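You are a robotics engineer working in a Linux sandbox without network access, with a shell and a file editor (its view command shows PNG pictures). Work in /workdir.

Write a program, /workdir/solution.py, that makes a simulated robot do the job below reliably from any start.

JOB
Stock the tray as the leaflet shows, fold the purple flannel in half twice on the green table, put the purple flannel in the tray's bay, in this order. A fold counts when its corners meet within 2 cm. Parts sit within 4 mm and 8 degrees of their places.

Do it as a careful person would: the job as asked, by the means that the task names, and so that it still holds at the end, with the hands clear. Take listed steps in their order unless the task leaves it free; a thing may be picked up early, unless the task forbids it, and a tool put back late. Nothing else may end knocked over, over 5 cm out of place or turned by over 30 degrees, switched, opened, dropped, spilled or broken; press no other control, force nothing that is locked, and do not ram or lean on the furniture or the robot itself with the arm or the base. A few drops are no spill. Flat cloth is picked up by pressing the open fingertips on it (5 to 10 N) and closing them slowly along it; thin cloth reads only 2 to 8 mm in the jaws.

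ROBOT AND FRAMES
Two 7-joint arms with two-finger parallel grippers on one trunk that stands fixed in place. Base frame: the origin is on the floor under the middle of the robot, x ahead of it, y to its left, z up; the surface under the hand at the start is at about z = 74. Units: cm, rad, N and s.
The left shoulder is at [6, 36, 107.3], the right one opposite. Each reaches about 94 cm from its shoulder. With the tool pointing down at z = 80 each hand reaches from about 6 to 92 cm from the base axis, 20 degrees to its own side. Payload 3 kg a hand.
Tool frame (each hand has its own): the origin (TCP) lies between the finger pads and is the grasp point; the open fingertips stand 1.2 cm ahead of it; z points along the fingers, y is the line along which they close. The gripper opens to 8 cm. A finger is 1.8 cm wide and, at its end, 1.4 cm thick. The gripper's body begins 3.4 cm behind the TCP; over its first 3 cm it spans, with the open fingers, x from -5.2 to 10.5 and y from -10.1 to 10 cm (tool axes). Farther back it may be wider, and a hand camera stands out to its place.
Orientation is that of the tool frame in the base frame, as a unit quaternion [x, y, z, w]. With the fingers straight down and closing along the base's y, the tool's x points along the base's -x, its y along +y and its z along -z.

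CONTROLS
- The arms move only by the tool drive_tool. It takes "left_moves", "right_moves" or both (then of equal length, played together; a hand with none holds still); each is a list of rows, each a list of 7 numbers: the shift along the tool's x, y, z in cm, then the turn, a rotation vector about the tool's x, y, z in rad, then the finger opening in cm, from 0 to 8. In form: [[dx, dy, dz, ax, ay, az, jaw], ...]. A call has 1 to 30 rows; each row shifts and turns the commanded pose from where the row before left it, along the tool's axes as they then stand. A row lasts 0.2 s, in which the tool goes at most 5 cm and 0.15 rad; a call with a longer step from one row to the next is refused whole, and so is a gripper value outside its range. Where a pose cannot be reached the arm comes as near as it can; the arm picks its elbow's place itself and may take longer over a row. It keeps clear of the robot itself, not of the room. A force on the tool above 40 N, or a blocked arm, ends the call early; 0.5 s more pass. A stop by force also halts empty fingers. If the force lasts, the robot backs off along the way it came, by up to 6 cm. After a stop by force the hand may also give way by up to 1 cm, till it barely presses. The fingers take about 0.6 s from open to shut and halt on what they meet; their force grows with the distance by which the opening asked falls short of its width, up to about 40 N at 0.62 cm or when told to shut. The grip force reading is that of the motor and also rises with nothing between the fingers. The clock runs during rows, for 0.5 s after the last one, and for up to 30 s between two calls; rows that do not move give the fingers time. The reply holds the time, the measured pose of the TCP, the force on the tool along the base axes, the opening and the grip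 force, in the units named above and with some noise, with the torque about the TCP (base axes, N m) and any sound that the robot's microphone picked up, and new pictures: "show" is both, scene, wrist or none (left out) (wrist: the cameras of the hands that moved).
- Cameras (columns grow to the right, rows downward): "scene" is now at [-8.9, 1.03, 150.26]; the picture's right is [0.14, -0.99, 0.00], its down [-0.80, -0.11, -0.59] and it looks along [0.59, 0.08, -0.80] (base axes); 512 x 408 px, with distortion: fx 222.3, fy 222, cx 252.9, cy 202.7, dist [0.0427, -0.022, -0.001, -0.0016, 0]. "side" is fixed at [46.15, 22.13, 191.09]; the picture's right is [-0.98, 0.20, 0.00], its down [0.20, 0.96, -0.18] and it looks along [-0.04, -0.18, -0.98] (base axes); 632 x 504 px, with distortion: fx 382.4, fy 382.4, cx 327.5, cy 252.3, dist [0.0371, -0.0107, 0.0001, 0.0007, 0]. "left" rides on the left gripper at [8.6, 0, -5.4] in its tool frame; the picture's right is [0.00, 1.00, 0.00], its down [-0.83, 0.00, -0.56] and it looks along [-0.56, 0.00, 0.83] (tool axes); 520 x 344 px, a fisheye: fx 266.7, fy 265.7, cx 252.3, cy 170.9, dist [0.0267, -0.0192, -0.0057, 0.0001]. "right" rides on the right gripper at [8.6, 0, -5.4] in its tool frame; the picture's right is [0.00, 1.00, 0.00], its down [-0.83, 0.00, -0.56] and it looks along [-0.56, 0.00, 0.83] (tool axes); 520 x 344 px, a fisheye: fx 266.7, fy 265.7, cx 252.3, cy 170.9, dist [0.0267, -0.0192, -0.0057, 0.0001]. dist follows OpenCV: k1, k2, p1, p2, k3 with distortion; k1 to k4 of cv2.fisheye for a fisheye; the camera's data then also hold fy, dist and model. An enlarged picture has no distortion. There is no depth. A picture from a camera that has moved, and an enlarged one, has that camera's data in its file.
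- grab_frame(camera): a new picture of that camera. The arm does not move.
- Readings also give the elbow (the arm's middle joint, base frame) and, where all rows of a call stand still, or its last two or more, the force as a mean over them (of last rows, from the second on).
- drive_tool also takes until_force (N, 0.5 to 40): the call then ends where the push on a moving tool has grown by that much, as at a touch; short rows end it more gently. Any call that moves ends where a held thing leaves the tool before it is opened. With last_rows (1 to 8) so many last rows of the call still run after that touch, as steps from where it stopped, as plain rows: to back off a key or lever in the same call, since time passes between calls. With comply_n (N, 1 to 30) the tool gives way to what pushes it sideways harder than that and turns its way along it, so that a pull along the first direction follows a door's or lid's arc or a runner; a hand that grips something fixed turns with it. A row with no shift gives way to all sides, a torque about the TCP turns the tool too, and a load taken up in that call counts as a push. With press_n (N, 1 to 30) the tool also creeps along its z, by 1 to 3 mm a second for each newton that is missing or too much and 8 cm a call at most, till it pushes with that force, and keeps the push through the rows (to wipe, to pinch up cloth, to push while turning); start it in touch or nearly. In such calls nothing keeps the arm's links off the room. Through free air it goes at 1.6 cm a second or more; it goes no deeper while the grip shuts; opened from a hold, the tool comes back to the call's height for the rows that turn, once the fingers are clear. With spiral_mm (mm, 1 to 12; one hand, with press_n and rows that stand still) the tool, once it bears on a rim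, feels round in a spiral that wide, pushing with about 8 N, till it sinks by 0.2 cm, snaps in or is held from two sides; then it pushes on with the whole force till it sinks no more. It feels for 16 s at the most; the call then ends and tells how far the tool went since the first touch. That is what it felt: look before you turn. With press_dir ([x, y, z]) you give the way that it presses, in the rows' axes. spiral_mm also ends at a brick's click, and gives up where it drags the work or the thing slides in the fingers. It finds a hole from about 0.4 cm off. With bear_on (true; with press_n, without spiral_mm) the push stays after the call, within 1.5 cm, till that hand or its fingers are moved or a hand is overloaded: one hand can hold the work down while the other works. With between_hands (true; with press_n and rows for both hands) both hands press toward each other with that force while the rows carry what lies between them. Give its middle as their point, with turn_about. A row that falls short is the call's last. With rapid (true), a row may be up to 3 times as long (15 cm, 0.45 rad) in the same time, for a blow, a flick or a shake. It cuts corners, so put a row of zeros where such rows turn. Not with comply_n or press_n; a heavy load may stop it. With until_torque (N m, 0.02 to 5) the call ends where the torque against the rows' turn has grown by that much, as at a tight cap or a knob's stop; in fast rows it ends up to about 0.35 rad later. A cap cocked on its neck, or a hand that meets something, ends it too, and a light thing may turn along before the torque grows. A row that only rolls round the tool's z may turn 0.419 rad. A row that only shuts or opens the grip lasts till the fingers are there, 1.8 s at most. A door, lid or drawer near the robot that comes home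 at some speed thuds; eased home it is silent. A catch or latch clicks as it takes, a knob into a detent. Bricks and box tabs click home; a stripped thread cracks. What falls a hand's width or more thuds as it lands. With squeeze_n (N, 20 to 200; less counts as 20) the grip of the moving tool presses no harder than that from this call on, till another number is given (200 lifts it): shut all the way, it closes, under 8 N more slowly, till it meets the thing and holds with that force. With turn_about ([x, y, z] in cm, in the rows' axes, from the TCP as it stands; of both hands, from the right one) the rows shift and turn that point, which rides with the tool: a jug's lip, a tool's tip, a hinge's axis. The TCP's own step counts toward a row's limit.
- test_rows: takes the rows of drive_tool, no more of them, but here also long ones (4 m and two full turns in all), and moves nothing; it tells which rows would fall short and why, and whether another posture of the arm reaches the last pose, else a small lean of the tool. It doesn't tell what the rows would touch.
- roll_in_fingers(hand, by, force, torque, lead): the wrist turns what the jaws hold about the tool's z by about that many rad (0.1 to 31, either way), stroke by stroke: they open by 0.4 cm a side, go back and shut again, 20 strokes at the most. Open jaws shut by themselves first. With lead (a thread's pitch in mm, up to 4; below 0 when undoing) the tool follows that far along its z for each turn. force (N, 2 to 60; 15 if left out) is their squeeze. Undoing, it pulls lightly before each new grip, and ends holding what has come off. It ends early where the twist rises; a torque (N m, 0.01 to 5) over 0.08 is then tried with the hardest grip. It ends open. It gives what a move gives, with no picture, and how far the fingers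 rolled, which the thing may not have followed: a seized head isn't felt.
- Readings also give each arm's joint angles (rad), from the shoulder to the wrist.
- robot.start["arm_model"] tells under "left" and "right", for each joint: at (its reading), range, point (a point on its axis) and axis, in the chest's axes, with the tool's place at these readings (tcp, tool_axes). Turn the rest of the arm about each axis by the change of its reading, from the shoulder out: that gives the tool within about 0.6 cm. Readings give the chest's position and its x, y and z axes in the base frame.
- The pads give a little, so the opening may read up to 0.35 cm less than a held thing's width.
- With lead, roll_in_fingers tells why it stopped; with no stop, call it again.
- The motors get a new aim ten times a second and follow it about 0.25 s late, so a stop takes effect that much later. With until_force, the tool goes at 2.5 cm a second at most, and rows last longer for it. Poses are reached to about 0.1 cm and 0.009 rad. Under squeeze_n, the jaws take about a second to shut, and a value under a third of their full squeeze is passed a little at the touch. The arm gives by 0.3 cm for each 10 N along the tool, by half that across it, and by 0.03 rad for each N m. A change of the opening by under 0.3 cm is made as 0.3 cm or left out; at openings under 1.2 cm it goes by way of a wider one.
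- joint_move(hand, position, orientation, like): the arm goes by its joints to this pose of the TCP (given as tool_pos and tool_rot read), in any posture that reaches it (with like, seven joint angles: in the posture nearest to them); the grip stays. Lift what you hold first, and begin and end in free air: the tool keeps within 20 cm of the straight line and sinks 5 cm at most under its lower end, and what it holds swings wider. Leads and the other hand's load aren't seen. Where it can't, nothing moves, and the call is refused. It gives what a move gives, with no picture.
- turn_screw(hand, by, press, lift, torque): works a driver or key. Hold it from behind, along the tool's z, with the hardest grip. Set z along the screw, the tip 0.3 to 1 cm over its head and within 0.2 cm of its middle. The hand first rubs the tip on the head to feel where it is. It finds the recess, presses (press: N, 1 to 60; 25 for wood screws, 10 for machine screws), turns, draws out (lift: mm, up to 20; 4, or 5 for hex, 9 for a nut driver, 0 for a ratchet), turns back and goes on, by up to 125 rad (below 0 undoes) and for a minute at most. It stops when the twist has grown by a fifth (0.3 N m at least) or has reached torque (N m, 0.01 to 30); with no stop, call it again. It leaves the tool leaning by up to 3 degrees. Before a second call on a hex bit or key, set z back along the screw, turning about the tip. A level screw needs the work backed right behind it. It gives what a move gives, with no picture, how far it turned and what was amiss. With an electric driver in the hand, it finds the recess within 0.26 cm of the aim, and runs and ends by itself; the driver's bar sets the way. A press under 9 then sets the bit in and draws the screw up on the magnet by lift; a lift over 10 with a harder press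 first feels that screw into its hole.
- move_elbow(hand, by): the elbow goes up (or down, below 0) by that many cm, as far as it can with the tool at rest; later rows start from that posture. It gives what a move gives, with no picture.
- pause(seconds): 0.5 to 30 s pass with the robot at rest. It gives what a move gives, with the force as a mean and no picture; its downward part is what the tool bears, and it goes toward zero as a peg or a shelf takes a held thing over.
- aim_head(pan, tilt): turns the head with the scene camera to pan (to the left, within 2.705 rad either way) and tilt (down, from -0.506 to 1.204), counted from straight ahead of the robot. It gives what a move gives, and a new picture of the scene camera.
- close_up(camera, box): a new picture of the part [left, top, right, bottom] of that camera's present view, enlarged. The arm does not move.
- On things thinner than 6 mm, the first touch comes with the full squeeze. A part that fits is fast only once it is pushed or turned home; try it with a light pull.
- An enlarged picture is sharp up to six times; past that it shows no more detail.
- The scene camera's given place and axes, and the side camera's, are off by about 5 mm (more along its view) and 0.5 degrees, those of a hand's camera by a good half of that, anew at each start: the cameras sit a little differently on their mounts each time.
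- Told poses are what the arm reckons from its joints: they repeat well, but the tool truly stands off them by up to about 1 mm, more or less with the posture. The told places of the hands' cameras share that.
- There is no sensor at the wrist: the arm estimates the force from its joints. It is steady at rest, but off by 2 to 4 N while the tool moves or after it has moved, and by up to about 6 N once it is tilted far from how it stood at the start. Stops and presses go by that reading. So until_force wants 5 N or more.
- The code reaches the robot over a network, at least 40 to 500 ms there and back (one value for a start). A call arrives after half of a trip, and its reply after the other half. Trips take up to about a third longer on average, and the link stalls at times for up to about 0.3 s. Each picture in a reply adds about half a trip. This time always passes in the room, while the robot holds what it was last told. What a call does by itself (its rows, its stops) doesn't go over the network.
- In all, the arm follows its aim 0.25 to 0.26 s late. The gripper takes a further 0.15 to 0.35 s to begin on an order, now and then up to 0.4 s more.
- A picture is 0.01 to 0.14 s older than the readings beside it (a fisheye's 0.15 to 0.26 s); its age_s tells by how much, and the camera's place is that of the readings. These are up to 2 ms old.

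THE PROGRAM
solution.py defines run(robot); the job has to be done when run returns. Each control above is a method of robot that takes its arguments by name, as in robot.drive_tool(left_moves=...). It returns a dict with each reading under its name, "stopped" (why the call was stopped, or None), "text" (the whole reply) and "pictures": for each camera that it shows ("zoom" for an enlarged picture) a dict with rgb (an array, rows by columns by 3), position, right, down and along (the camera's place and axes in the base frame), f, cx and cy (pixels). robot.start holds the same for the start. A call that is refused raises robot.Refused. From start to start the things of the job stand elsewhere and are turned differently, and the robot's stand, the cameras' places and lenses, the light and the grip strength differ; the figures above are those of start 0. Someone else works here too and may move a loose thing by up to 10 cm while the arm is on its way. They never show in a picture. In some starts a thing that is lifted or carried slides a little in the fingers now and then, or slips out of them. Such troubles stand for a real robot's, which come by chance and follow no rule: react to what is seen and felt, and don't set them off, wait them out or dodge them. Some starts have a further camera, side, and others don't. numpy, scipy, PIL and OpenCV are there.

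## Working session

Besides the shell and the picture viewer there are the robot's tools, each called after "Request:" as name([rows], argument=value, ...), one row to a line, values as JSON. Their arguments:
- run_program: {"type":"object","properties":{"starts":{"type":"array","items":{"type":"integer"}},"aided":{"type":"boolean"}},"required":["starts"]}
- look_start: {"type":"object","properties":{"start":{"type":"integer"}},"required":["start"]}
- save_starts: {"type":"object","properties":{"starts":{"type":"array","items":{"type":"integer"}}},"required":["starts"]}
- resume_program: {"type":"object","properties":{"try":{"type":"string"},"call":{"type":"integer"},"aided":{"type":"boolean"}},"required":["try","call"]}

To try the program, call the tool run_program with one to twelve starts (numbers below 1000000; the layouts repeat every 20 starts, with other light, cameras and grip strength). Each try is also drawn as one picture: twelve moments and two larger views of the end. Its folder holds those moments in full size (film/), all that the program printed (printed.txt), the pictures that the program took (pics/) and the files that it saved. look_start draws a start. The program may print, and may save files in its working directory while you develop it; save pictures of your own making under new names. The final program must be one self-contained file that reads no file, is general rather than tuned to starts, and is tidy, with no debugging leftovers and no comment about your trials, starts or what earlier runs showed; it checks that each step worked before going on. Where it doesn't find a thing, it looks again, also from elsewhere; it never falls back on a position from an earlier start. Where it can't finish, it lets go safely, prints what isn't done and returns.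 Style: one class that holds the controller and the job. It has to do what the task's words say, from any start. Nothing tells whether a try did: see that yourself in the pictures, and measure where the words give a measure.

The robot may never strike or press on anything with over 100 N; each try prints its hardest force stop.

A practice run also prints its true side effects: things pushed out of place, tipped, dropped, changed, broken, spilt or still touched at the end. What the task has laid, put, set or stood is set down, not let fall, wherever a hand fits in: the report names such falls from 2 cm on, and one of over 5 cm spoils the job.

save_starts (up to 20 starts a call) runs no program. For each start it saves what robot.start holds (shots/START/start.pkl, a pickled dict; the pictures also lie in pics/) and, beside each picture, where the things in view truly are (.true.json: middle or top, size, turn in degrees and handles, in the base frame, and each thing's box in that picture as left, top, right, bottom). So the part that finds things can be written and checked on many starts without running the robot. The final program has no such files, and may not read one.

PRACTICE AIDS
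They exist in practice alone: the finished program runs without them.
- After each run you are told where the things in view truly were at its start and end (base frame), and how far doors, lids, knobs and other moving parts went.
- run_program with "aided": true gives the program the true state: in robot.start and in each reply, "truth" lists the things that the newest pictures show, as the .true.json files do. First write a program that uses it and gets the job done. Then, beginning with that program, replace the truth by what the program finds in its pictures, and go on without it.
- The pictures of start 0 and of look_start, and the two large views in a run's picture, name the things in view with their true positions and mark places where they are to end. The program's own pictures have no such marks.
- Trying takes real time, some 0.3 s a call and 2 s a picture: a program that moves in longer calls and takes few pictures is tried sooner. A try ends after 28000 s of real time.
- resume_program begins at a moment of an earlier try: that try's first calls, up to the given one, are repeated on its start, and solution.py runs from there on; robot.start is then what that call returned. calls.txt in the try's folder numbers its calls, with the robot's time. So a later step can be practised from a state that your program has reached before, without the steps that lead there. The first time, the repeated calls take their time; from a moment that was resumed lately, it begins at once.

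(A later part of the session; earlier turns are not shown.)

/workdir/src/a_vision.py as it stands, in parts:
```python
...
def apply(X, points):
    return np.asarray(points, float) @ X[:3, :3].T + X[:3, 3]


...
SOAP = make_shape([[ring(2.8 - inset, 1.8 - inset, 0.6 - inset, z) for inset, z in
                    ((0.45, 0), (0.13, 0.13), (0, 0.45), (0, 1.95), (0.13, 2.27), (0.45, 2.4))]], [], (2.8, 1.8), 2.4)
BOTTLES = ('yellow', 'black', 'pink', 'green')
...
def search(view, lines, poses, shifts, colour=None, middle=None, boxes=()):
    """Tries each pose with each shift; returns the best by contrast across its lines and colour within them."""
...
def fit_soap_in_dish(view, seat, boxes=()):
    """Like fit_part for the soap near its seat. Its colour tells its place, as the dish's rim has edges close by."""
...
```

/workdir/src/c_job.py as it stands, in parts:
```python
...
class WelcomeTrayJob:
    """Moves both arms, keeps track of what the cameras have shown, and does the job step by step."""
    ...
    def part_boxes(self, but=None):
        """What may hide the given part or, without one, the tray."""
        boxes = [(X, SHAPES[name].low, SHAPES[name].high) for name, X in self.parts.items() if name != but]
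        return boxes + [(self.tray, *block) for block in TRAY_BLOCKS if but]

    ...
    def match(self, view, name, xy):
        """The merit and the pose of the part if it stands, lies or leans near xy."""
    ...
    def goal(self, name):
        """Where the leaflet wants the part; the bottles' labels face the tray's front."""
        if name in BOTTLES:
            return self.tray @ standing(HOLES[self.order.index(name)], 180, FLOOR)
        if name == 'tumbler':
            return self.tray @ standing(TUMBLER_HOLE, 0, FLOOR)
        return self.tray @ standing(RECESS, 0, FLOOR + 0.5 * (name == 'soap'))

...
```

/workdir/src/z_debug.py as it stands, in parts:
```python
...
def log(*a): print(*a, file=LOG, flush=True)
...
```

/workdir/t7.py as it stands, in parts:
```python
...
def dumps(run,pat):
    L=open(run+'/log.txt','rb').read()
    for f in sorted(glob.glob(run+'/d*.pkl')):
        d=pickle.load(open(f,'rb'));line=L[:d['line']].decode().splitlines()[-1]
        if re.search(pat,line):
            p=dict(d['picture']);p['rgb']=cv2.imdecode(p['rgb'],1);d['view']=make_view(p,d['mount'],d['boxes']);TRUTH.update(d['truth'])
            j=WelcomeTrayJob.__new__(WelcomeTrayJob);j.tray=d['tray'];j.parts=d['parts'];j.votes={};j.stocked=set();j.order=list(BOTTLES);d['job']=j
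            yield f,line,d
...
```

```bash
cd /workdir; ls t*.py | tr '\n' ' '; grep -n -E "pinch 1|short|servo |end \[|state|see open" runs/045_start198/log.txt | tail -22 | cut -c1-230; cat src/a2_cloth.py
```

```text
t1.py t10.py t11.py t12.py t13.py t14.py t15.py t16.py t17.py t18.py t19.py t2.py t20.py t21.py t22.py t23.py t24.py t25.py t26.py t27.py t28.py t29.py t3.py t30.py t31.py t32.py t33.py t34.py t35.py t36.py t37.py t38.py t39.py t4.py t40.py t41.py t42.py t43.py t44.py t45.py t46.py t47.py t48.py t49.py t5.py t50.py t51.py t52.py t53.py t54.py t55.py t56.py t57.py t58.py t59.py t6.py t60.py t7.py t8.py t9.py tt.py 187:state 0 t 448.7 area 875 [29.61 30.  ] fill 0.99 beyond 35.1 [ -0.44 -36.13] -5
195:    pinch 1 0.26 0.39 8.5 10.9 z1.56 z1.54
198:    short 1.5
200:  see open 1.0 own [[37.7, 2.2, 74.3], [39.5, -27.4, 74.3], [68.8, -25.5, 74.3], [66.9, 2.9, 75.5]]
201:state 0 t 499.5 area 875 [29.72 29.82] fill 0.99 beyond 37.2 [ -2.29 -39.  ] 3
209:    pinch 1 0.7 0.34 12.2 8.7 z1.52 z1.55
212:    short -0.0
213:    servo left [-0.82  0.18]
214:  servo open 0.54 own [[41.2, 3.4, 77.8], [40.9, -22.3, 78.6], [37.6, -25.1, 74.3], [36.6, 4.4, 74.3]]
215:    servo right [0.2  0.07]
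216:  servo open 0.54 own [[41.2, 3.4, 77.8], [40.9, -22.3, 78.6], [37.6, -25.1, 74.3], [36.6, 4.4, 74.3]]
217:    end [38.68 -9.23 76.8 ] {'left': array([36.46,  4.67]), 'right': array([ 36.82, -24.98])}
218:  see open 0.53 own [[37.4, 4.5, 75.1], [37.9, -22.8, 75.9], [37.6, -24.9, 74.3], [35.9, 4.3, 74.3]] GAP 2.12
219:state 1 t 552.9 area 454 [15.13 30.7 ] fill 0.98 beyond 34.6 [-11.52 -36.36] 3
225:    servo [ 0.16 -0.39]
227:    end [43.75  2.1  77.82] first [ 37.65 -25.08] last [36.02  5.18]
228:  see open 0.27 own [[37.3, 4.4, 75.0], [36.7, 4.2, 75.2], [36.1, 4.3, 76.6], [35.8, 4.0, 74.3]] GAP 1.55
230:state 2 t 578.5 area 235 [15.64 15.59] fill 0.96 beyond 19.6 [-11.97 -28.88] 4
233:  see open 0.26 own [[61.2, -15.5, 75.0], [62.1, -15.2, 75.1], [62.8, -15.3, 76.3], [62.7, -15.4, 74.3]] GAP 1.61
234:state 2 t 599.0 area 231 [15.58 15.36] fill 0.97 beyond 25.7 [  0.59 -35.34] 175
244:  see open 0.25 own [[61.2, 12.8, 75.5], [62.2, 13.5, 75.5], [63.0, 13.3, 76.4], [62.2, 13.3, 74.9]] GAP 1.87
245:state 2 t 634.9 area 239 [16.47 15.58] fill 0.93 beyond -1.1 [-0.24 -7.79] -174


def table_top(view, points):
    """At which of the points the view shows the table's top, green or in glare."""
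    return (share(view, 'table', points) > 0.08) | (sample(view.colour[..., 2], project(view, points)) > 0.1)


def find_table(view):
    """The x of the table's front edge, and the y to which its top goes on to the right and to the left."""
    points = at(grid(np.arange(10, 90, 0.5), span(120, 0.5)), TABLE)
    flannel, ys = share(view, 'flannel', points) > 0.08, points[0, :, 1]
    rows = (flannel | (share(view, 'table', points) > 0.08))[:, abs(ys + 20) < 25].mean(1)
    front = max(range(12, 100), key=lambda row: rows[row:row + 12].sum() - rows[row - 12:row].sum())
    top = flannel | table_top(view, points)
    gaps = ys[gaussian_filter1d(top[front + 4:front + 32].mean(0), 2) < 0.2]
    return points[front, 0, 0], max(gaps[gaps < -20], default=ys[0]), min(gaps[gaps > 50], default=ys[-1])


def flannel_outline(view, z=TABLE + 0.3):
    """The flannel's silhouette on the level z, as points OUTLINE_STEP apart and whether each is a true edge."""
    def largest_patch(xs, ys):
        points = at(grid(xs, ys), z)
        pixels = project(view, points)
        purple = np.uint8(sample(view.colours['flannel'], pixels) * in_picture(view, pixels) > 0.5)
        purple = cv2.morphologyEx(purple, cv2.MORPH_CLOSE, np.ones((3, 3), np.uint8))
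        contours = cv2.findContours(purple, cv2.RETR_EXTERNAL, cv2.CHAIN_APPROX_NONE)[0]
        contour = max(contours, key=cv2.contourArea, default=np.zeros((0, 1, 2), int))[:, 0]
        return points[contour[:, 1], contour[:, 0], :2]

    rough = largest_patch(np.arange(10, 110, 0.5), np.arange(-110, 70, 0.5))
    if len(rough) < 30:
        return None
    edge = largest_patch(*[np.arange(low - 1.5, high + 1.5, 0.08) for low, high in zip(rough.min(0), rough.max(0))])
    edge = gaussian_filter1d(edge, 2, axis=0, mode='wrap')
    area = cv2.contourArea(np.float32(edge), oriented=True)
    edge = edge[::1 if area > 0 else -1]
    points, tangents = trace(edge, int(cv2.arcLength(np.float32(edge), True) / OUTLINE_STEP))
    beside = at(points + 0.4 * tangents[:, ::-1] * (1, -1), z)
    return SimpleNamespace(points=points, tangents=tangents, seen=in_sight(view, beside), area=abs(area),
                           middle=(points.min(0) + points.max(0)) / 2)


def line_through(points):
    """A point of the line that fits the points, its direction along them, and their largest distance from it."""
    middle = points.mean(0)
    way, across = np.linalg.svd(points - middle, full_matrices=False)[2]
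    return middle, way * np.sign(way @ (points[-1] - points[0])), abs((points - middle) @ across).max()


def outline_corners(outline):
    """The outline's corners in its order. A corner of flat, single cloth has a flaw of about 1 or less."""
    points, count = outline.points, len(outline.points)
    before, after = (unit(np.roll(points, way * round(2 / OUTLINE_STEP), axis=0) - points) for way in (1, -1))
    bend = ((before * after).sum(1) + 1) * (after[:, 0] * before[:, 1] > after[:, 1] * before[:, 0])
    corners = []
    for i in np.flatnonzero((bend > 0.35) & (bend == maximum_filter1d(bend, round(4 / OUTLINE_STEP), mode='wrap'))):
        sides = [(i + way * np.arange(round(0.7 / OUTLINE_STEP), round(5 / OUTLINE_STEP))) % count for way in (-1, 1)]
        sides = [side[np.logical_and.accumulate(outline.seen[side])] for side in sides]
        if min(map(len, sides)) * OUTLINE_STEP < 1.2:
            continue
        (a, u, wave_a), (b, v, wave_b) = (line_through(points[side]) for side in sides)
        angle = np.degrees(np.arccos(np.clip(u @ v, -1, 1)))
        if 35 < angle < 140:
            tip = a + u * np.linalg.solve(np.stack([u, -v], 1), b - a)[0]
            blunt = norm(points - tip, axis=1).min()
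            corners.append(SimpleNamespace(
                index=i, tip=tip if blunt < 0.8 else points[i], inward=unit(u + v),
                flaw=abs(angle - 90) / 15 + blunt / 0.5 + (wave_a + wave_b) / 0.5))
    return corners


def outline_flanks(outline):
    """The rim's farthest points in eight directions, which serve as corners where no real one will do."""
    ways = bearing(np.arange(0, 360, 45)).T
    return [SimpleNamespace(tip=outline.points[i], inward=-way, flaw=4.0)
            for way, i in zip(ways, (outline.points @ ways.T).argmax(0)) if outline.seen[i]]


def flannel_edges(outline, corners):
    """Pairs of corners, best first, that a whole and fairly straight edge of the flannel joins."""
    pairs = []
    for a, b in itertools.permutations(corners, 2):
        length, chord = (b.index - a.index) % len(outline.points) * OUTLINE_STEP, norm(a.tip - b.tip)
        if abs(length - SIDE) < 2.5 and chord > 0.85 * SIDE and max(a.flaw, b.flaw) < 3.5:
            pairs.append((a.flaw + b.flaw + abs(length - SIDE) + (length - chord) / 2, a, b))
    return [pair[1:] for pair in sorted(pairs, key=lambda pair: pair[0])]


def side_offset(outline, start, along, inward, length, reach):
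    """How far inward of its expected line a side of the flannel runs; None if it doesn't show within reach."""
    far, off = (outline.points - start) @ along, (outline.points - start) @ inward
    side = outline.seen & (far > 0.6) & (far < length) & (abs(off) < reach)
    side &= (outline.tangents[:, ::-1] * (-1, 1)) @ inward > 0.9
    return np.median(off[side]) if side.sum() * OUTLINE_STEP >= 1.2 else None


def fit_corner(outline, tip, sides, lengths=(9, 9)):
    """Fits a square corner that is expected at tip, its sides along the given directions; None if they don't show."""
    for reach in (2.2, 0.9):
        offsets = [outline and side_offset(outline, tip, along, inward, length, reach)
                   for along, inward, length in zip(sides, sides[::-1], lengths)]
        if None in offsets:
            return None
        tip = tip + offsets[0] * sides[1] + offsets[1] * sides[0]
    return tip


def flannel_box(outline, yaw):
    """The rectangle round the outline whose depth runs nearest to yaw, and how well the outline fills it."""
    along = bearing(wrap(cv2.minAreaRect(np.float32(outline.points))[2], yaw, 90))
    axes = np.array([along, along[::-1] * (-1, 1)])
    low, high = np.percentile(outline.points @ axes.T, (3, 97), axis=0)
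    return SimpleNamespace(middle=(low + high) / 2 @ axes, axes=axes, size=high - low,
                           fill=outline.area / np.prod(high - low))


def layer_rims(view, start, along, outward):
    """How far outward of start the packet's top layer ends, and how far the whole packet, over a strip along its rim."""
    ways = np.arange(0, 9, 0.05)
    pixels = project(view, at(start + grid(np.arange(0, 2.5, 0.1), ways) @ (along, outward), PACKET_TOP))
    level = gaussian_filter1d(sample(view.colour[..., 2], pixels), 2, axis=0)
    fall = np.pad(level[:, :-6] - level[:, 6:], ((0, 0), (3, 3)))
    step = (fall > 0.13) & (fall >= maximum_filter1d(fall, 7, axis=1))
    whole = len(ways) - 1 - (sample(view.colours['flannel'], pixels) > 0.5)[:, ::-1].argmax(1)
    top = np.minimum(np.where(step.any(1), step.argmax(1), len(ways)), whole)
    return np.median(ways[top]), np.median(ways[whole])


def packet_corners(view, yaw):
    """The free corner of the packet's top layer and that of the layer that stands out farthest under it, or None."""
    outline, foot = flannel_outline(view, PACKET_TOP), flannel_outline(view, TABLE + FLOOR + 0.6)
    if outline is None or foot is None:
        return None
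    box = flannel_box(outline, yaw)
    along, across = box.axes
    start = box.middle + (5 - box.size[0] / 2) * along + (box.size[1] / 2 - 6) * across
    top, whole = layer_rims(view, start - 3.5 * along, along, across)
    side = layer_rims(view, start + (top - 0.8) * across, -across, -along)[0] - 0.3
    out, off = box.axes @ (foot.points - start).T
    strip = (abs(off - whole + 0.45) < 0.25) & (out < 0)
    low_side = -np.median(out[strip]) - 0.1 if whole - top > 1.5 and strip.any() else side
    return start + (-side, top) @ box.axes, start + (-low_side, whole) @ box.axes


def flannel_moved(before, after, near):
    """Whether two views disagree on where the flannel lies about that place."""
    points = at(grid(span(8, 0.4), span(8, 0.4)) + near, TABLE + 0.4)
    seen = in_sight(before, points) & in_sight(after, points)
    changed = (share(before, 'flannel', points) > 0.5) != (share(after, 'flannel', points) > 0.5)
    log('    changed %.2f' % ((changed & seen).sum() / seen.sum()))  #DBG
    return (changed & seen).sum() > 0.13 * seen.sum()
```

```bash
cd /workdir; cat > t61.py <<'E'
import glob,re,sys,numpy as np
np.set_printoptions(precision=1,suppress=True,linewidth=200,sign=' ')
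num=lambda s:[float(x) for x in re.findall(r'-?\d+\.?\d*',s)]
R=[]
for run in sorted(sum([glob.glob('runs/%s_*'%a) for a in sys.argv[1:]],[])):
    try: L=open(run+'/log.txt').read().splitlines()
    except: continue
    for i,l in enumerate(L):
        if l.startswith('    end') and "'left'" in l and i+2<len(L) and 'GAP' in L[i+1]:
            v=num(l);end=np.array(v[:2]);tl=np.array(v[3:5]);tr=np.array(v[5:7])
            C=np.array(eval(re.search(r'own (\[.*\]\])',L[i+1]).group(1)))
            B=np.array(eval(re.search(r'own (\[.*\]\])',L[i-1]).group(1)))
            g=[num(x.split('pinch 1')[1])[:2] for x in L[max(i-14,0):i] if 'pinch 1' in x][-1]
            ac=(tl-tr)/np.linalg.norm(tl-tr);al=ac[::-1]*(1,-1);A=np.array([al,ac])
            o=np.argsort(B[:,2]);lo=sorted(o[:2],key=lambda k:-B[k,1]);hi=sorted(o[2:],key=lambda k:-B[k,1])
            row=[]
            for s,t in enumerate((tl,tr)):
                row+=[*(A@(C[hi[s],:2]-C[lo[s],:2])),C[hi[s],2]-74,*(A@(C[lo[s],:2]-t)),*(A@(B[lo[s],:2]-t)),g[s]]
            st=num(L[i+2].split('area')[1])
            R.append(row+st[1:3]);print(run[5:].replace('_start',' '),np.array(row[:8]),np.array(row[8:]),st[1:4])
R=np.array(R);np.set_printoptions(precision=2);print(len(R));print(R.mean(0));print(R.std(0))
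E
python3 t61.py 041 042 043 044 045
```

```text
041 127 [-0.2 -0.2  2.  -1.6 -0.4  1.  -0.4  0.5] [ 0.3  0.9  0.9  0.4 -0.3  0.5 -0.3  0.6] [14.97, 30.76, 0.98]
041 129 [ 0.5  0.8  0.5 -0.4  0.3  0.8 -0.1  0.3] [-0.8  1.6  1.2  0.1  0.3  0.4 -0.   0.6] [14.95, 31.2, 0.97]Traceback (most recent call last):
  File "/workdir/t61.py", line 19, in <module>
    st=num(L[i+2].split('area')[1])
           ~~~~~~~~~~~~~~~~~~~~^^^
IndexError: list index out of range
```

```bash
cd /workdir; sed -i "s/and 'GAP' in L\[i+1\]:/and 'GAP' in L[i+1] and 'area' in L[i+2] and 'servo' in L[i-1]:/" t61.py; python3 t61.py 041 042 043 044 045
```

```text
041 127 [-0.2 -0.2  2.  -1.6 -0.4  1.  -0.4  0.5] [ 0.3  0.9  0.9  0.4 -0.3  0.5 -0.3  0.6] [14.97, 30.76, 0.98]
041 129 [ 0.5  0.8  0.5 -0.4  0.3  0.8 -0.1  0.3] [-0.8  1.6  1.2  0.1  0.3  0.4 -0.   0.6] [14.95, 31.2, 0.97]
041 136 [ 0.2  0.1  1.3 -0.1 -0.   0.6  0.1  0.5] [-0.1  0.5  0.9 -0.  -0.1  0.3  0.   0.6] [15.19, 30.81, 0.98]
041 138 [ 4.4 -1.1  0.8 -0.4  0.4  0.   0.1  0.7] [ 2.7 -0.3  0.8  0.4  0.3  0.6 -0.3  0.6] [13.75, 30.76, 0.95]
041 139 [-2.6  0.1  1.3  2.8  0.1  3.4  0.   0.4] [-3.4  0.7  2.3  3.9  0.1  4.1 -0.   0.5] [13.8, 31.64, 0.97]
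042 147 [ 1.1 -0.1  1.9  0.   0.1  0.2  0.   0.5] [ 0.1  1.   0.9 -0.3  0.   0.1  0.   0.6] [15.3, 30.75, 0.98]
042 152 [ 0.   0.3  0.8 -0.6  0.   0.2 -0.   0.4] [ 0.   0.9  1.2  0.1 -0.3  0.3 -0.2  0.6] [14.9, 30.43, 0.98]
043 154 [ 0.3 -0.1  0.9 -0.8  0.1  0.2  0.2  0.6] [-0.1  0.9  0.9  0.2 -0.3  0.5 -0.2  0.6] [14.99, 30.76, 0.98]
043 155 [ 0.2  0.1  1.  -0.3  0.1  0.3  0.1  0.4] [-0.2  0.8  1.1  0.1  0.3  0.2  0.4  0.5] [15.17, 30.9, 0.98]
043 157 [ 1.5  0.4  2.2 -1.2  0.  -0.   0.3  0.5] [ 0.2  1.3  0.8  0.4  0.1  0.4  0.2  0.5] [15.35, 31.46, 0.98]
043 158 [ 0.4  0.4  0.8 -0.4  0.3  0.3  0.3  0.6] [ 0.1  1.3  2.3  0.   0.5  0.4  0.5  0.4] [15.33, 31.42, 0.97]
043 162 [ 0.6  0.4  0.8 -0.8 -0.   0.1  0.1  0.4] [ 0.   1.5  2.3  0.4  0.5  0.5  0.7  0.4] [15.35, 31.47, 0.97]
044 168 [ 1.1 -0.3  1.8 -0.2  0.5  0.2  0.3  0.5] [ 0.9  1.3  2.4 -0.1 -0.1  0.4 -0.   0.7] [15.86, 30.13, 0.94]
044 174 [ 0.6  0.4  0.8 -0.7  0.2  0.   0.1  0.3] [ 0.7  1.4  2.5  0.1 -0.   0.2 -0.   0.5] [14.91, 30.69, 0.97]
045 189 [ 0.6  0.8  1.5 -0.3  0.1  0.4  0.1  0.5] [-0.   1.5  1.3  0.  -0.1  0.  -0.1  0.6] [14.92, 30.94, 0.97]
045 191 [ 0.   0.   1.7  0.1  0.4  1.3  0.2  0.5] [ 0.6  0.9  0.9  0.1  0.1  0.4  0.1  0.5] [15.19, 30.82, 0.98]
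045 192 [ 0.5  0.4  0.7 -0.7  0.2  0.1  0.2  0.3] [ 0.1  1.3  2.3  0.2  0.2  0.6  0.4  0.4] [15.28, 31.64, 0.97]
045 193 [-0.2 -0.2  1.7  0.1  0.1  0.3  0.1  0.4] [-0.3  0.6  0.9  0.5 -0.4  0.6 -0.4  0.7] [15.09, 30.63, 0.98]
045 198 [ 1.5  0.2  1.1 -0.6 -0.4  0.1 -0.3  0.7] [ 0.3  2.1  1.9  0.8  0.1  0.8 -0.1  0.3] [15.13, 30.7, 0.98]
19
[ 0.55  0.13  1.24 -0.31  0.1   0.51  0.08  0.47  0.05  1.06  1.46  0.38  0.06  0.6   0.03  0.53 15.02 30.94]
[ 1.25  0.41  0.5   0.83  0.22  0.75  0.18  0.11  1.07  0.51  0.65  0.86  0.27  0.84  0.28  0.1   0.48  0.41]
```

```bash
cd /workdir; cat t53.py; python3 t53.py 0 runs/045_start187 runs/045_start188 runs/045_start190 runs/045_start191 runs/045_start197 runs/045_start199
```

```text
exec(open('t7.py').read().split("if __name__")[0])
out=[]
n=int(sys.argv[1])
for run in sys.argv[2:]:
    for i,(f,line,d) in enumerate(dumps(run,'@mid')):
        if i!=n: continue
        v=d['view'];C=np.array(d['truth']['purple flannel']['own_corners'])[d['order']];c=project(v,C.mean(0)+(-4,2,0));z=2.3
        M=np.float32([[z,0,190-z*c[0]],[0,z,190-z*c[1]]]);im=cv2.warpAffine(v.rgb,M,(390,380),flags=cv2.INTER_CUBIC)
        im=np.uint8(255*(im/255)**.7)
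        for k,q in enumerate(project(v,C)): cv2.circle(im,tuple(int(t) for t in M@[*q,1]),3,((255,0,0),(0,255,0),(0,255,255),(255,255,0))[k],-1)
        cv2.putText(im,run[-3:]+line[8:15],(5,20),0,.6,(255,255,255),2);out.append(im)
while len(out)%4: out.append(out[0]*0)
cv2.imwrite('v/a.png',np.vstack([np.hstack(out[i:i+4]) for i in range(0,len(out),4)])[...,::-1])
```

View /workdir/v/a.png

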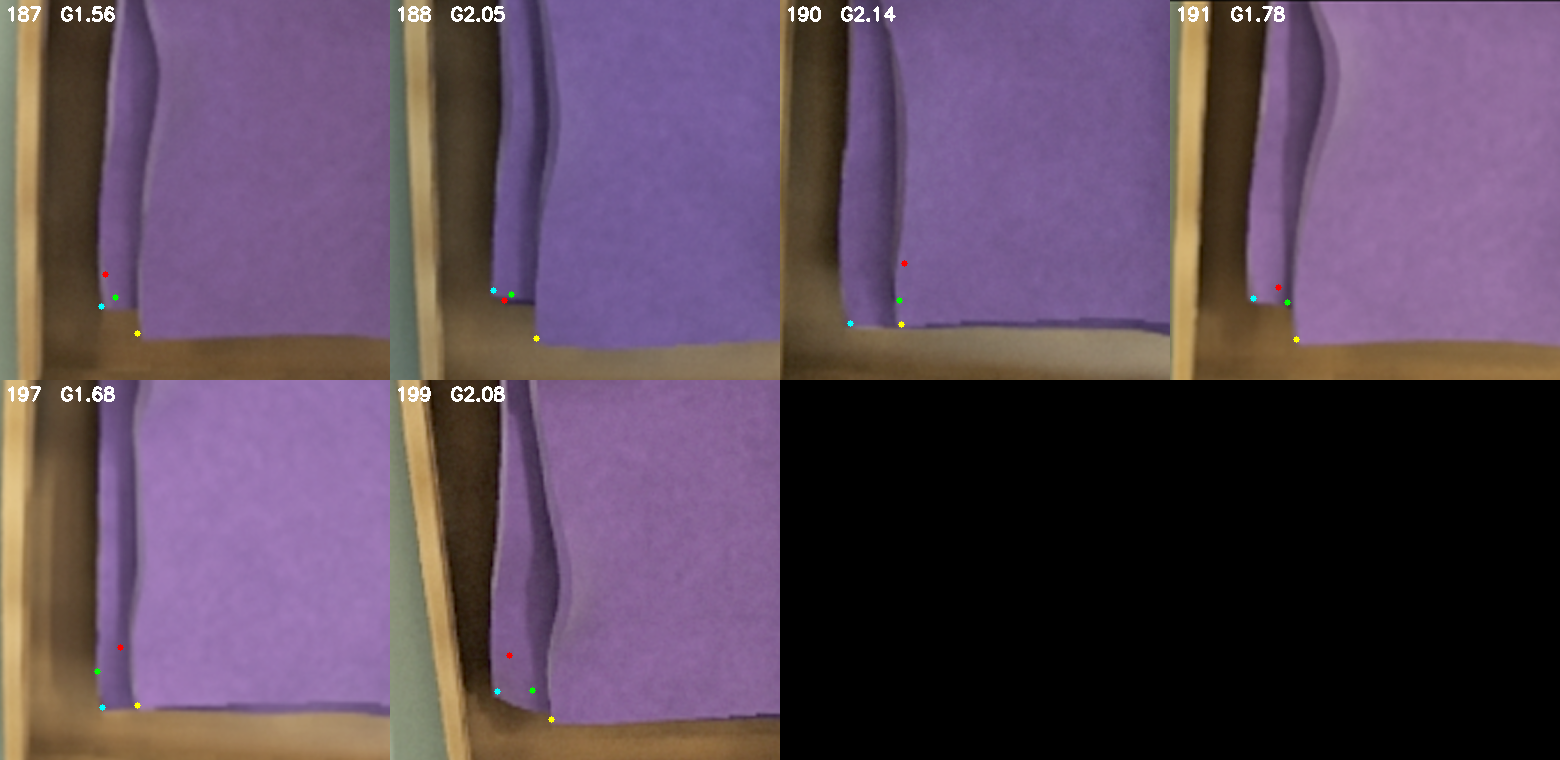

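```bash
cd /workdir; grep -n -B8 -A4 "STOP" runs/045_start190/log.txt | cut -c1-260; grep -n -i "stop" runs/045_start190/calls.txt | tail -5 | cut -c1-300; grep -h "passed its limit" runs/04[0-5]_*/log.txt | wc -l;  grep -B2 "passed its limit" runs/04[0-5]_*/log.txt | cut -c1-170
```

```text
104-  tray 0.96 E[0.12 0.12 0.  ] y0 t0/0
105-  sight dish 0.94 E[0.01 0.06 0.  ] y1 t0/0
106-  check [0.02 0.04 0.  ] turn 0.5 doubt 0
107-soap t 230.9
108-  plan cost 3.0 pitch 0 yaw -42 place yaw 0
109-  sight soap 0.78 E[ 0.02 -0.21  0.  ] y0 t0/0
110-  held 0.61 0.79 dev [-0.19  0.02  0.16][0. 2. 0.] E[ 0.2  -0.32 -0.17] y0 t2/0
111-  grip 3.51 43.8
112:  STOP stopped in row 6 (left hand): the held thing left the tool; the commanded pose is now the measured one
113-  LOST 2.38
114-  sight soap 0.80 E[ 0.04 -0.17  0.  ] y0 t0/0
115-  check [  0.39 -42.5   -1.1 ] turn -58.1 doubt 0
116-soap t 246.2
--
200-  servo open 0.51 own [[41.3, -27.9, 74.3], [45.3, -25.3, 77.8], [43.4, 0.9, 77.9], [39.8, 1.9, 74.3]]
201-    end [ 42.17 -11.98  76.8 ] {'left': array([39.63,  1.69]), 'right': array([ 40.66, -27.59])}
202-  see open 0.51 own [[41.2, -27.9, 74.3], [40.5, -27.2, 74.3], [38.7, 1.7, 74.8], [39.3, 1.6, 74.3]] GAP 0.99
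203-  elbow right [-0.101, 0.028, 0.648, 1.936, -0.019, 1.571, 0.017] [13.92, -31.79, 138.71] [-0.101, 0.028, 0.648, 1.937, -0.019, 1.571, 0.017] [13.92, -31.79, 138.71]
204-state 1 t 480.1 area 460 [15.33 30.86] fill 0.97 beyond 38.0 [-13.89 -39.89] 4
205-  hover open 0.51 own [[41.2, -27.9, 74.3], [40.5, -27.2, 74.3], [38.7, 1.7, 74.8], [39.3, 1.6, 74.3]]
206-    joints right [-0.243, 0.134, 0.442, 2.639, 0.19, 0.37, -0.061]
207-    changed 0.01
208:  STOP stopped in row 4 (right hand): the force on the tool passed its limit at 40 N (the readings are from after the
209-    press 1.6 z1.69
210-    pinch 2 0.82 4.7 z1.73
211-    servo [ 0.3 -0.6]
212-  servo2 open 0.25 own [[41.0, -4.6, 79.2], [39.8, -4.6, 79.1], [38.7, 1.3, 74.6], [39.3, 1.3, 74.3]]
14
runs/040_start128/log.txt-    joints right [0.562, 0.215, -0.852, 2.615, 0.414, 0.417, -1.616]
runs/040_start128/log.txt-    changed 0.02
runs/040_start128/log.txt:  STOP stopped in row 4 (right hand): the force on the tool passed its limit at 40 N (the readings are from after the
runs/040_start128/log.txt-    press 2.8 z3.04
runs/040_start128/log.txt:  STOP stopped in row 3 (right hand): the force on the tool passed its limit at 43 N (the readings are from after the
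--
runs/041_start129/log.txt-  @before G2.16 [60.3, 12.3, 0.9] [[-1.0, 1.1, 0.0], [-2.1, 0.5, 1.0], [-0.8, -0.3, 2.9]] gap 6.25 z10.98 -1.1
runs/041_start129/log.txt-    press [-0.5, 0.9, 4.3]
runs/041_start129/log.txt:  STOP stopped in row 9 (left hand): the force on the tool passed its limit at 40 N (the readings are from after the 
--
runs/041_start130/log.txt-  @before G2.57 [56.3, 14.1, 0.9] [[0.4, 2.2, 0.7], [0.6, 2.5, 2.3], [-0.1, 0.4, 3.7]] gap 6.29 z11.00 -0.3
runs/041_start130/log.txt-    press [1.6, -0.4, 4.3]
runs/041_start130/log.txt:  STOP stopped in row 8 (left hand): the force on the tool passed its limit at 40 N (the readings are from after the 
--
runs/041_start130/log.txt-  @before G1.97 [55.1, 14.8, 0.9] [[0.2, 0.7, 0.0], [0.6, 0.8, 1.6], [-0.4, -0.9, 3.8]] gap 6.29 z11.07 0.1
runs/041_start130/log.txt-    press [-0.1, 2.7, 4.6]
runs/041_start130/log.txt:  STOP stopped in row 7 (left hand): the force on the tool passed its limit at 40 N (the readings are from after the 
runs/041_start130/log.txt-  @shut   G1.42 [58.2, 14.5, 1.6] [[0.0, 0.2, 0.0], [0.5, 0.5, 1.1], [-0.4, -0.6, 4.3]] gap 1.55 z2.77 0.9
runs/041_start130/log.txt:  STOP stopped in row 5 (left hand): the force on the tool passed its limit at 40 N (the readings are from after the 
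--
runs/041_start133/log.txt-  down (0.15, 0.2) above 2.55 [-0.2, -0.6, 3.3]
runs/041_start133/log.txt-  down (0.15, -0.2) above 2.54 [-0.1, 1.8, 1.8]
runs/041_start133/log.txt:  STOP stopped in row 12 (left hand): the force on the tool passed its limit at 44 N (the readings are from after the
--
runs/041_start136/log.txt-    changed 0.04
runs/041_start136/log.txt-    press 10.2 z1.70
runs/041_start136/log.txt:  STOP stopped in row 9 (right hand): the force on the tool passed its limit at 40 N (the readings are from after the
--
runs/043_start156/log.txt-    changed 0.01
runs/043_start156/log.txt-    press 2.1 z2.16
runs/043_start156/log.txt:  STOP stopped in row 3 (left hand): the force on the tool passed its limit at 40 N (the readings are from after the 
--
runs/043_start161/log.txt-    changed 0.01
runs/043_start161/log.txt-    press 3.0 z2.11
runs/043_start161/log.txt:  STOP stopped in row 4 (left hand): the force on the tool passed its limit at 40 N (the readings are from after the 
--
runs/044_start176/log.txt-    changed 0.03
runs/044_start176/log.txt-    press 10.1 z1.70
runs/044_start176/log.txt:  STOP stopped in row 9 (right hand): the force on the tool passed its limit at 42 N (the readings are from after the
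--
runs/044_start184/log.txt-    changed 0.03
runs/044_start184/log.txt-    press 11.8 z1.72
runs/044_start184/log.txt:  STOP stopped in row 9 (right hand): the force on the tool passed its limit at 40 N (the readings are from after the
--
runs/045_start190/log.txt-    joints right [-0.243, 0.134, 0.442, 2.639, 0.19, 0.37, -0.061]
runs/045_start190/log.txt-    changed 0.01
runs/045_start190/log.txt:  STOP stopped in row 4 (right hand): the force on the tool passed its limit at 40 N (the readings are from after the
--
runs/045_start199/log.txt-  sight green 0.80 E[ 0.01 -0.1   0.03] y180 t90/90
runs/045_start199/log.txt-  slide [ 0.6 -1.7] down -0.15 [-2.1, 1.6, 6.1]
runs/045_start199/log.txt:  STOP stopped in row 8 (left hand): the force on the tool passed its limit at 40 N (the readings are from after the 
```

```bash
cd /workdir; cat t7.py | head -40; cat > t62.py <<'E'
exec(open('t7.py').read().split("if __name__")[0])
import glob
for run in sorted(glob.glob('runs/04[3-5]_*')):
    for f,line,d in dumps(run,'sight soap'):
        j=WelcomeTrayJob.__new__(WelcomeTrayJob);j.tray=d['tray'];j.parts=d['parts'];j.order=list(BOTTLES)
        t=d['truth'].get('guest soap')
        if t is None or norm((np.array(t['centre'])-j.goal('soap')[:3,3])[:2])>1.5: continue
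        m,X=fit_soap_in_dish(d['view'],j.goal('soap'),j.part_boxes('soap'))
        e=apply(X,SOAP.middle)-t['centre']
        if m<0.72 or norm(e)>0.25: print(run[5:],f[-8:-4],'%.2f'%m,e.round(2),line[:60])
E
python3 t62.py; grep -h "FINAL soap" runs/04[0-5]_*/log.txt | awk '{print $(NF-2)}' | sort -n | uniq -c | tr '\n' ';'
```

```text
import sys,glob,pickle,re,os
os.makedirs('/tmp/w',exist_ok=True);S=open('solution.py').read();os.chdir('/tmp/w');exec(S);os.chdir('/workdir')
def log(*a): print(*a)
def dump(*a,**k): pass
def dumps(run,pat):
    L=open(run+'/log.txt','rb').read()
    for f in sorted(glob.glob(run+'/d*.pkl')):
        d=pickle.load(open(f,'rb'));line=L[:d['line']].decode().splitlines()[-1]
        if re.search(pat,line):
            p=dict(d['picture']);p['rgb']=cv2.imdecode(p['rgb'],1);d['view']=make_view(p,d['mount'],d['boxes']);TRUTH.update(d['truth'])
            j=WelcomeTrayJob.__new__(WelcomeTrayJob);j.tray=d['tray'];j.parts=d['parts'];j.votes={};j.stocked=set();j.order=list(BOTTLES);d['job']=j
            yield f,line,d
if __name__=='__main__':
  for k in (29,31,32):
    n=0
    for f,line,d in dumps(f'runs/021_start{k}','sight (dish|soap) 0.[678]|tray 0.[0-6]'):
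        j=d['job'];n+=1
        if n>7:break
        print(f[-8:],line[:60],'->',end='')
        if d['name']=='tray':
            j.sight_tray(d['view'],[(d['tool']['left'],(-3,-2,-1),(3,2,2.4))] if 'soap' not in j.parts else [])
        else:
            if apart(j.parts[d['name']],j.goal(d['name']))[0]<2: j.parts[d['name']]=j.goal(d['name'])
            j.sight(d['name'],d['view'])
044_start171 d021 0.94 [ 0.05  0.16 -0.3 ]   sight soap 0.94 E[ 0.05  0.16 -0.3 ] y0 t0/9
044_start171 d023 0.99 [ 0.02  0.27 -0.4 ]   sight soap 0.99 E[ 0.02  0.27 -0.4 ] y-1 t0/9
044_start171 d025 0.99 [ 0.   0.2 -0.4]   sight soap 0.99 E[ 0.   0.2 -0.4] y-0 t0/9
045_start193 d112 0.92 [0.14 0.22 0.  ]   sight soap 0.92 E[0.14 0.22 0.  ] y-0 t0/0
045_start195 d056 0.64 [0.08 0.05 0.  ]   sight soap 0.81 E[-0.62  0.13  1.7 ] y-0 t0/0
045_start195 d058 0.65 [-0.02  0.05  0.  ]   sight soap 0.85 E[-0.14  0.07  1.7 ] y-1 t0/0
045_start195 d061 0.68 [-0.02  0.05  0.  ]   sight soap 0.68 E[-0.02  0.05  0.  ] y0 t0/0
045_start195 d064 0.65 [0.04 0.02 0.  ]   sight soap 0.65 E[0.04 0.02 0.  ] y-0 t0/0
045_start195 d066 0.68 [-0.01  0.02  0.  ]   sight soap 0.68 E[-0.01  0.02  0.  ] y0 t0/0
045_start195 d069 0.66 [-0.01  0.05  0.  ]   sight soap 0.66 E[-0.01  0.05  0.  ] y0 t0/0
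045_start195 d072 0.68 [-0.03  0.06  0.  ]   sight soap 0.68 E[-0.03  0.06  0.  ] y-0 t0/0
045_start195 d074 0.65 [0.07 0.16 0.  ]   sight soap 0.90 E[-0.59  0.16  1.7 ] y0 t0/0
045_start195 d078 0.68 [-0.    0.16  0.  ]   sight soap 0.68 E[-0.    0.16  0.  ] y-0 t0/0
045_start195 d080 0.62 [0.05 0.06 0.  ]   sight soap 0.75 E[ 0.23 -0.07  0.3 ] y-6 t0/0
045_start195 d083 0.68 [0.04 0.06 0.  ]   sight soap 0.68 E[0.04 0.06 0.  ] y-0 t0/0
045_start195 d085 0.65 [-0.01  0.11  0.  ]   sight soap 0.83 E[-0.16  0.1   1.7 ] y0 t0/0
045_start195 d089 0.70 [-0.06  0.15  0.  ]   sight soap 0.70 E[-0.06  0.15  0.  ] y0 t0/0
045_start195 d092 0.67 [-0.06  0.16  0.  ]   sight soap 0.67 E[-0.06  0.16  0.  ] y0 t0/0
045_start195 d094 0.64 [-0.01  0.11  0.  ]   sight soap 0.72 E[-0.01  0.08  0.  ] y-6 t0/0
      2 -1.0;     10 0.0;     10 1.0;     12 2.0;      4 3.0;      2 4.0;      2 171.0;      1 178.0;      2 179.0;     15 180.0;     27 181.0;      3 182.0;      3 183.0;
```

```bash
cd /workdir; grep -h "FINAL soap" runs/04[0-5]_*/log.txt | sed 's/FINAL soap//' | awk '{print}' | python3 -c "
import sys,re
for l in sys.stdin:
    v=[float(x) for x in re.findall(r'-?\d+\.?\d*',l)]
    if (v[0]**2+v[1]**2)**.5>0.27 or abs(v[2])>0.1 or v[4]>1: print(l.strip())
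"; grep -n -E "soap|slide|check|down" runs/044_start171/log.txt | cut -c1-140 | head -40
```

```text
[-0.7  -8.62  0.1 ] yaw 171.0 tilt 90
[-0.7  -8.62  0.1 ] yaw 171.0 tilt 90
[0.2  0.48 0.  ] yaw 181.0 tilt 0
[0.2  0.48 0.  ] yaw 181.0 tilt 0
[0.1  0.28 0.  ] yaw 181.0 tilt 0
[ 0.2  -0.32 -0.  ] yaw 180.0 tilt 0
[ 0.2  -0.32 -0.  ] yaw 180.0 tilt 0
4:survey soap 0.72 E[-0.41  0.2   0.  ] y0 t0/0
18:  down (0, 0) above 0.13 [0.4, -0.2, 2.8]
21:  check [-0.04 -0.03  0.  ] turn 0.0 doubt 0
29:  down (0, 0) above 0.23 [1.4, -1.9, 2.4]
32:  check [-0.03 -0.01  0.  ] turn 0.3 doubt 0
33:soap t 112.6
35:  sight soap 0.77 E[-0.03 -0.1   0.  ] y0 t0/0
37:soap t 128.3
39:  sight soap 0.69 E[-0.07  0.03  0.  ] y1 t0/0
41:  sight soap 0.77 E[-0.02 -0.08  0.  ] y0 t0/0
46:  down (0, 0) above 0.86 [-0.1, 2.3, 3.1]
48:  sight soap 0.94 E[ 0.05  0.16 -0.3 ] y0 t0/9
49:  slide [-0.3  -0.45] down 0.08 [-0.2, -0.5, 5.6]
51:  sight soap 0.99 E[ 0.02  0.27 -0.4 ] y-1 t0/9
52:  slide [-0.05 -0.25] down 0.04 [-0.3, 1.1, 6.0]
54:  sight soap 0.99 E[ 0.   0.2 -0.4] y-0 t0/9
55:  check [0.05 0.1  0.  ] turn 0.6 doubt 0
```

```bash
cd /workdir; cat > t63.py <<'E'
import glob,re
for run in sorted(glob.glob('runs/03[0-9]_*')+glob.glob('runs/04[0-9]_*')):
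    try: L=open(run+'/log.txt').read().splitlines()
    except: continue
    cur=None;out=[];flag=False
    for l in L:
        m=re.match(r'(\w+) t \d',l)
        if m: cur=m.group(1)
        if cur=='soap':
            if 'spot' in l: out.append('spot')
            m=re.search(r'down \((.*)\) above (\S+)',l)
            if m: out.append('above '+m.group(2)); flag|=float(m.group(2))>0.3
            m=re.search(r'slide \[(.*)\] down (\S+)',l)
            if m: out.append('slide[%s]%s'%m.groups()); flag=True
            if l.startswith('FINAL soap'): out.append(l[10:]); break
    if flag: print(run[5:],' | '.join(out)[:250])
E
python3 t63.py; python3 dv.py runs/044_start171 'd01[5-9]|d02[0-1]' 6; sed -n 40,47p runs/044_start171/log.txt
```

```text
030_start77 above -0.00 | slide[-0.03  0.26]0.37 |  [ 0.1  -0.02  0.  ] yaw 180.0 tilt 0
030_start78 above 0.06 | slide[0.18 0.13]0.37 |  [ 0.1  -0.02  0.  ] yaw 185.0 tilt 0
030_start81 above -0.00 | slide[-0.01  0.44]0.40 |  [0.   0.08 0.  ] yaw 181.0 tilt 0
030_start85 above 0.01 | slide[ 0.22 -0.07]0.39 |  [0.   0.18 0.  ] yaw -2.0 tilt 0
035_start87 above -0.02 | slide[ 0.02 -0.25]0.38 |  [0.1  0.18 0.  ] yaw 1.0 tilt 0
035_start92 above -0.00 | slide[0.1  0.34]0.40 | slide[0.01 0.34]0.39 | slide[-0.02 -0.27]0.39 |  [0.2  0.18 0.  ] yaw 181.0 tilt 0
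040_start121 above 0.00 | slide[0.08 0.25]0.41 |  [ 0.   -0.02 -0.  ] yaw 181.0 tilt 0
040_start126 above 0.36 | slide[-0.27 -0.15]0.38 | slide[-0.49 -0.07]0.38 | slide[ 0.3  -0.12]0.38 |  [0.1  0.08 0.  ] yaw 0.0 tilt 0
040_start131 above 0.01 | slide[0.01 0.22]0.40 |  [ 0.1  -0.02  0.  ] yaw 181.0 tilt 0
040_start134 above -0.02 | slide[-0.37  0.11]0.37 | slide[ 0.38 -0.04]0.38 |  [0.1  0.08 0.  ] yaw 0.0 tilt 0
040_start97 above 0.02 | slide[-0.1   0.29]0.39 | slide[-0.02  0.31]0.40 | slide[-0.06  0.3 ]0.41 |  [0.2  0.48 0.  ] yaw 181.0 tilt 0
040_start98 above -0.02 | slide[0.16 0.32]0.39 | slide[-0.02  0.31]0.39 | slide[-0.03 -0.25]0.38 |  [ 0.2   0.18 -0.  ] yaw 180.0 tilt 0
041_start127 above 0.10 | slide[-0.18 -0.22]0.39 |  [0.1  0.18 0.  ] yaw 2.0 tilt 0
041_start130 above 0.02 | slide[0.07 0.27]0.40 | slide[-0.01  0.32]0.39 |  [0.1  0.28 0.  ] yaw 181.0 tilt 0
041_start136 above 0.07 | slide[0.22 0.13]0.40 |  [0.1  0.08 0.  ] yaw 178.0 tilt 0
041_start140 above -0.02 | slide[-0.04  0.27]0.41 |  [ 0.1  -0.12  0.  ] yaw 180.0 tilt 0
042_start144 spot | above 0.08 | slide[0.2  0.04]0.43 |  [0.   0.08 0.  ] yaw 3.0 tilt 0
042_start147 above 0.02 | slide[-0.02  0.24]0.39 |  [ 0.1  -0.02 -0.  ] yaw 2.0 tilt 0
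042_start149 above -0.06 | slide[0.07 0.33]0.39 | slide[0.02 0.35]0.36 | slide[-0.04 -0.2 ]0.37 |  [0.1  0.08 0.  ] yaw 181.0 tilt 0
042_start150 above -0.03 | slide[0.05 0.25]0.39 |  [ 0.2  -0.02  0.  ] yaw 181.0 tilt 0
042_start151 above -0.05 | slide[ 0.24 -0.06]0.41 |  [0.2  0.08 0.  ] yaw 180.0 tilt 0
042_start152 above 0.07 | slide[0.04 0.31]0.39 | slide[-0.04  0.23]0.40 |  [-0.    0.08  0.  ] yaw 180.0 tilt 0
042_start153 above 0.01 | slide[ 0.16 -0.16]0.41 |  [0.1  0.08 0.  ] yaw 1.0 tilt 0
043_start156 above 0.04 | slide[-0.02  0.3 ]0.40 |  [ 0.1  -0.02  0.  ] yaw 179.0 tilt 0
043_start158 above -0.02 | slide[0.03 0.35]0.38 | slide[-0.02  0.39]0.38 | slide[-1.76 -3.03]0.86 | spot | spot | above 0.15 | spot | spot | above 0.17 | above 0.01
043_start161 above -0.01 | slide[0.21 0.13]0.42 |  [ 0.1   0.08 -0.  ] yaw 181.0 tilt 0
043_start162 above 0.06 | slide[-0.    0.36]0.39 |  [ 0.1  -0.02  0.  ] yaw 180.0 tilt 0
044_start167 above -0.00 | slide[0.  0.2]0.33
044_start171 above 0.86 | slide[-0.3  -0.45]0.08 | slide[-0.05 -0.25]0.04
044_start174 above 0.04 | slide[-0.3   0.25]0.36
044_start176 above 0.09 | slide[-0.25 -0.15]0.40
045_start189 above 0.01 | slide[0.05 0.25]0.35 |  [ 0.1  -0.02  0.  ] yaw 181.0 tilt 0
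045_start191 above -0.02 | slide[-0.05  0.2 ]0.38 |  [ 0.1  -0.02  0.  ] yaw 181.0 tilt 0
045_start197 above 0.06 | slide[0.15 0.2 ]0.39 |  [ 0.1  -0.02  0.  ] yaw 183.0 tilt 0
045_start199 above 0.04 | slide[0.2 0.1]0.39 |  [-0.    0.08  0.  ] yaw 2.0 tilt 0
d015.pkl   sight soap 0.69 E[-0.07  0.03  0.  ] y1 t0/0
d016.pkl   sight soap 0.77 E[-0.02 -0.08  0.  ] y0 t0/0
d017.pkl   held 0.83 0.80 dev [-0.36 -0.02  0.24][0. 2. 0.] E[-0.01 -0.35 -0.15] y-0 t1/0
d018.pkl   held 0.74 0.76 dev [ 0.    0.02 -0.13][0. 6. 0.] E[-0.22  0.    0.3 ] y1 t11/9
d019.pkl   tray 0.94 E[-0.09  0.2   0.  ] y-0 t0/0
d020.pkl   tray 0.95 E[-0.06  0.18  0.  ] y-0 t0/0
  plan cost 1.9 pitch 0 yaw -90 place yaw -0
  sight soap 0.77 E[-0.02 -0.08  0.  ] y0 t0/0
  held 0.83 0.80 dev [-0.36 -0.02  0.24][0. 2. 0.] E[-0.01 -0.35 -0.15] y-0 t1/0
  grip 3.49 31.0
  held 0.74 0.76 dev [ 0.    0.02 -0.13][0. 6. 0.] E[-0.22  0.    0.3 ] y1 t11/9
  tray 0.94 E[-0.09  0.2   0.  ] y-0 t0/0
  down (0, 0) above 0.86 [-0.1, 2.3, 3.1]
  tray 0.95 E[-0.06  0.18  0.  ] y-0 t0/0
```

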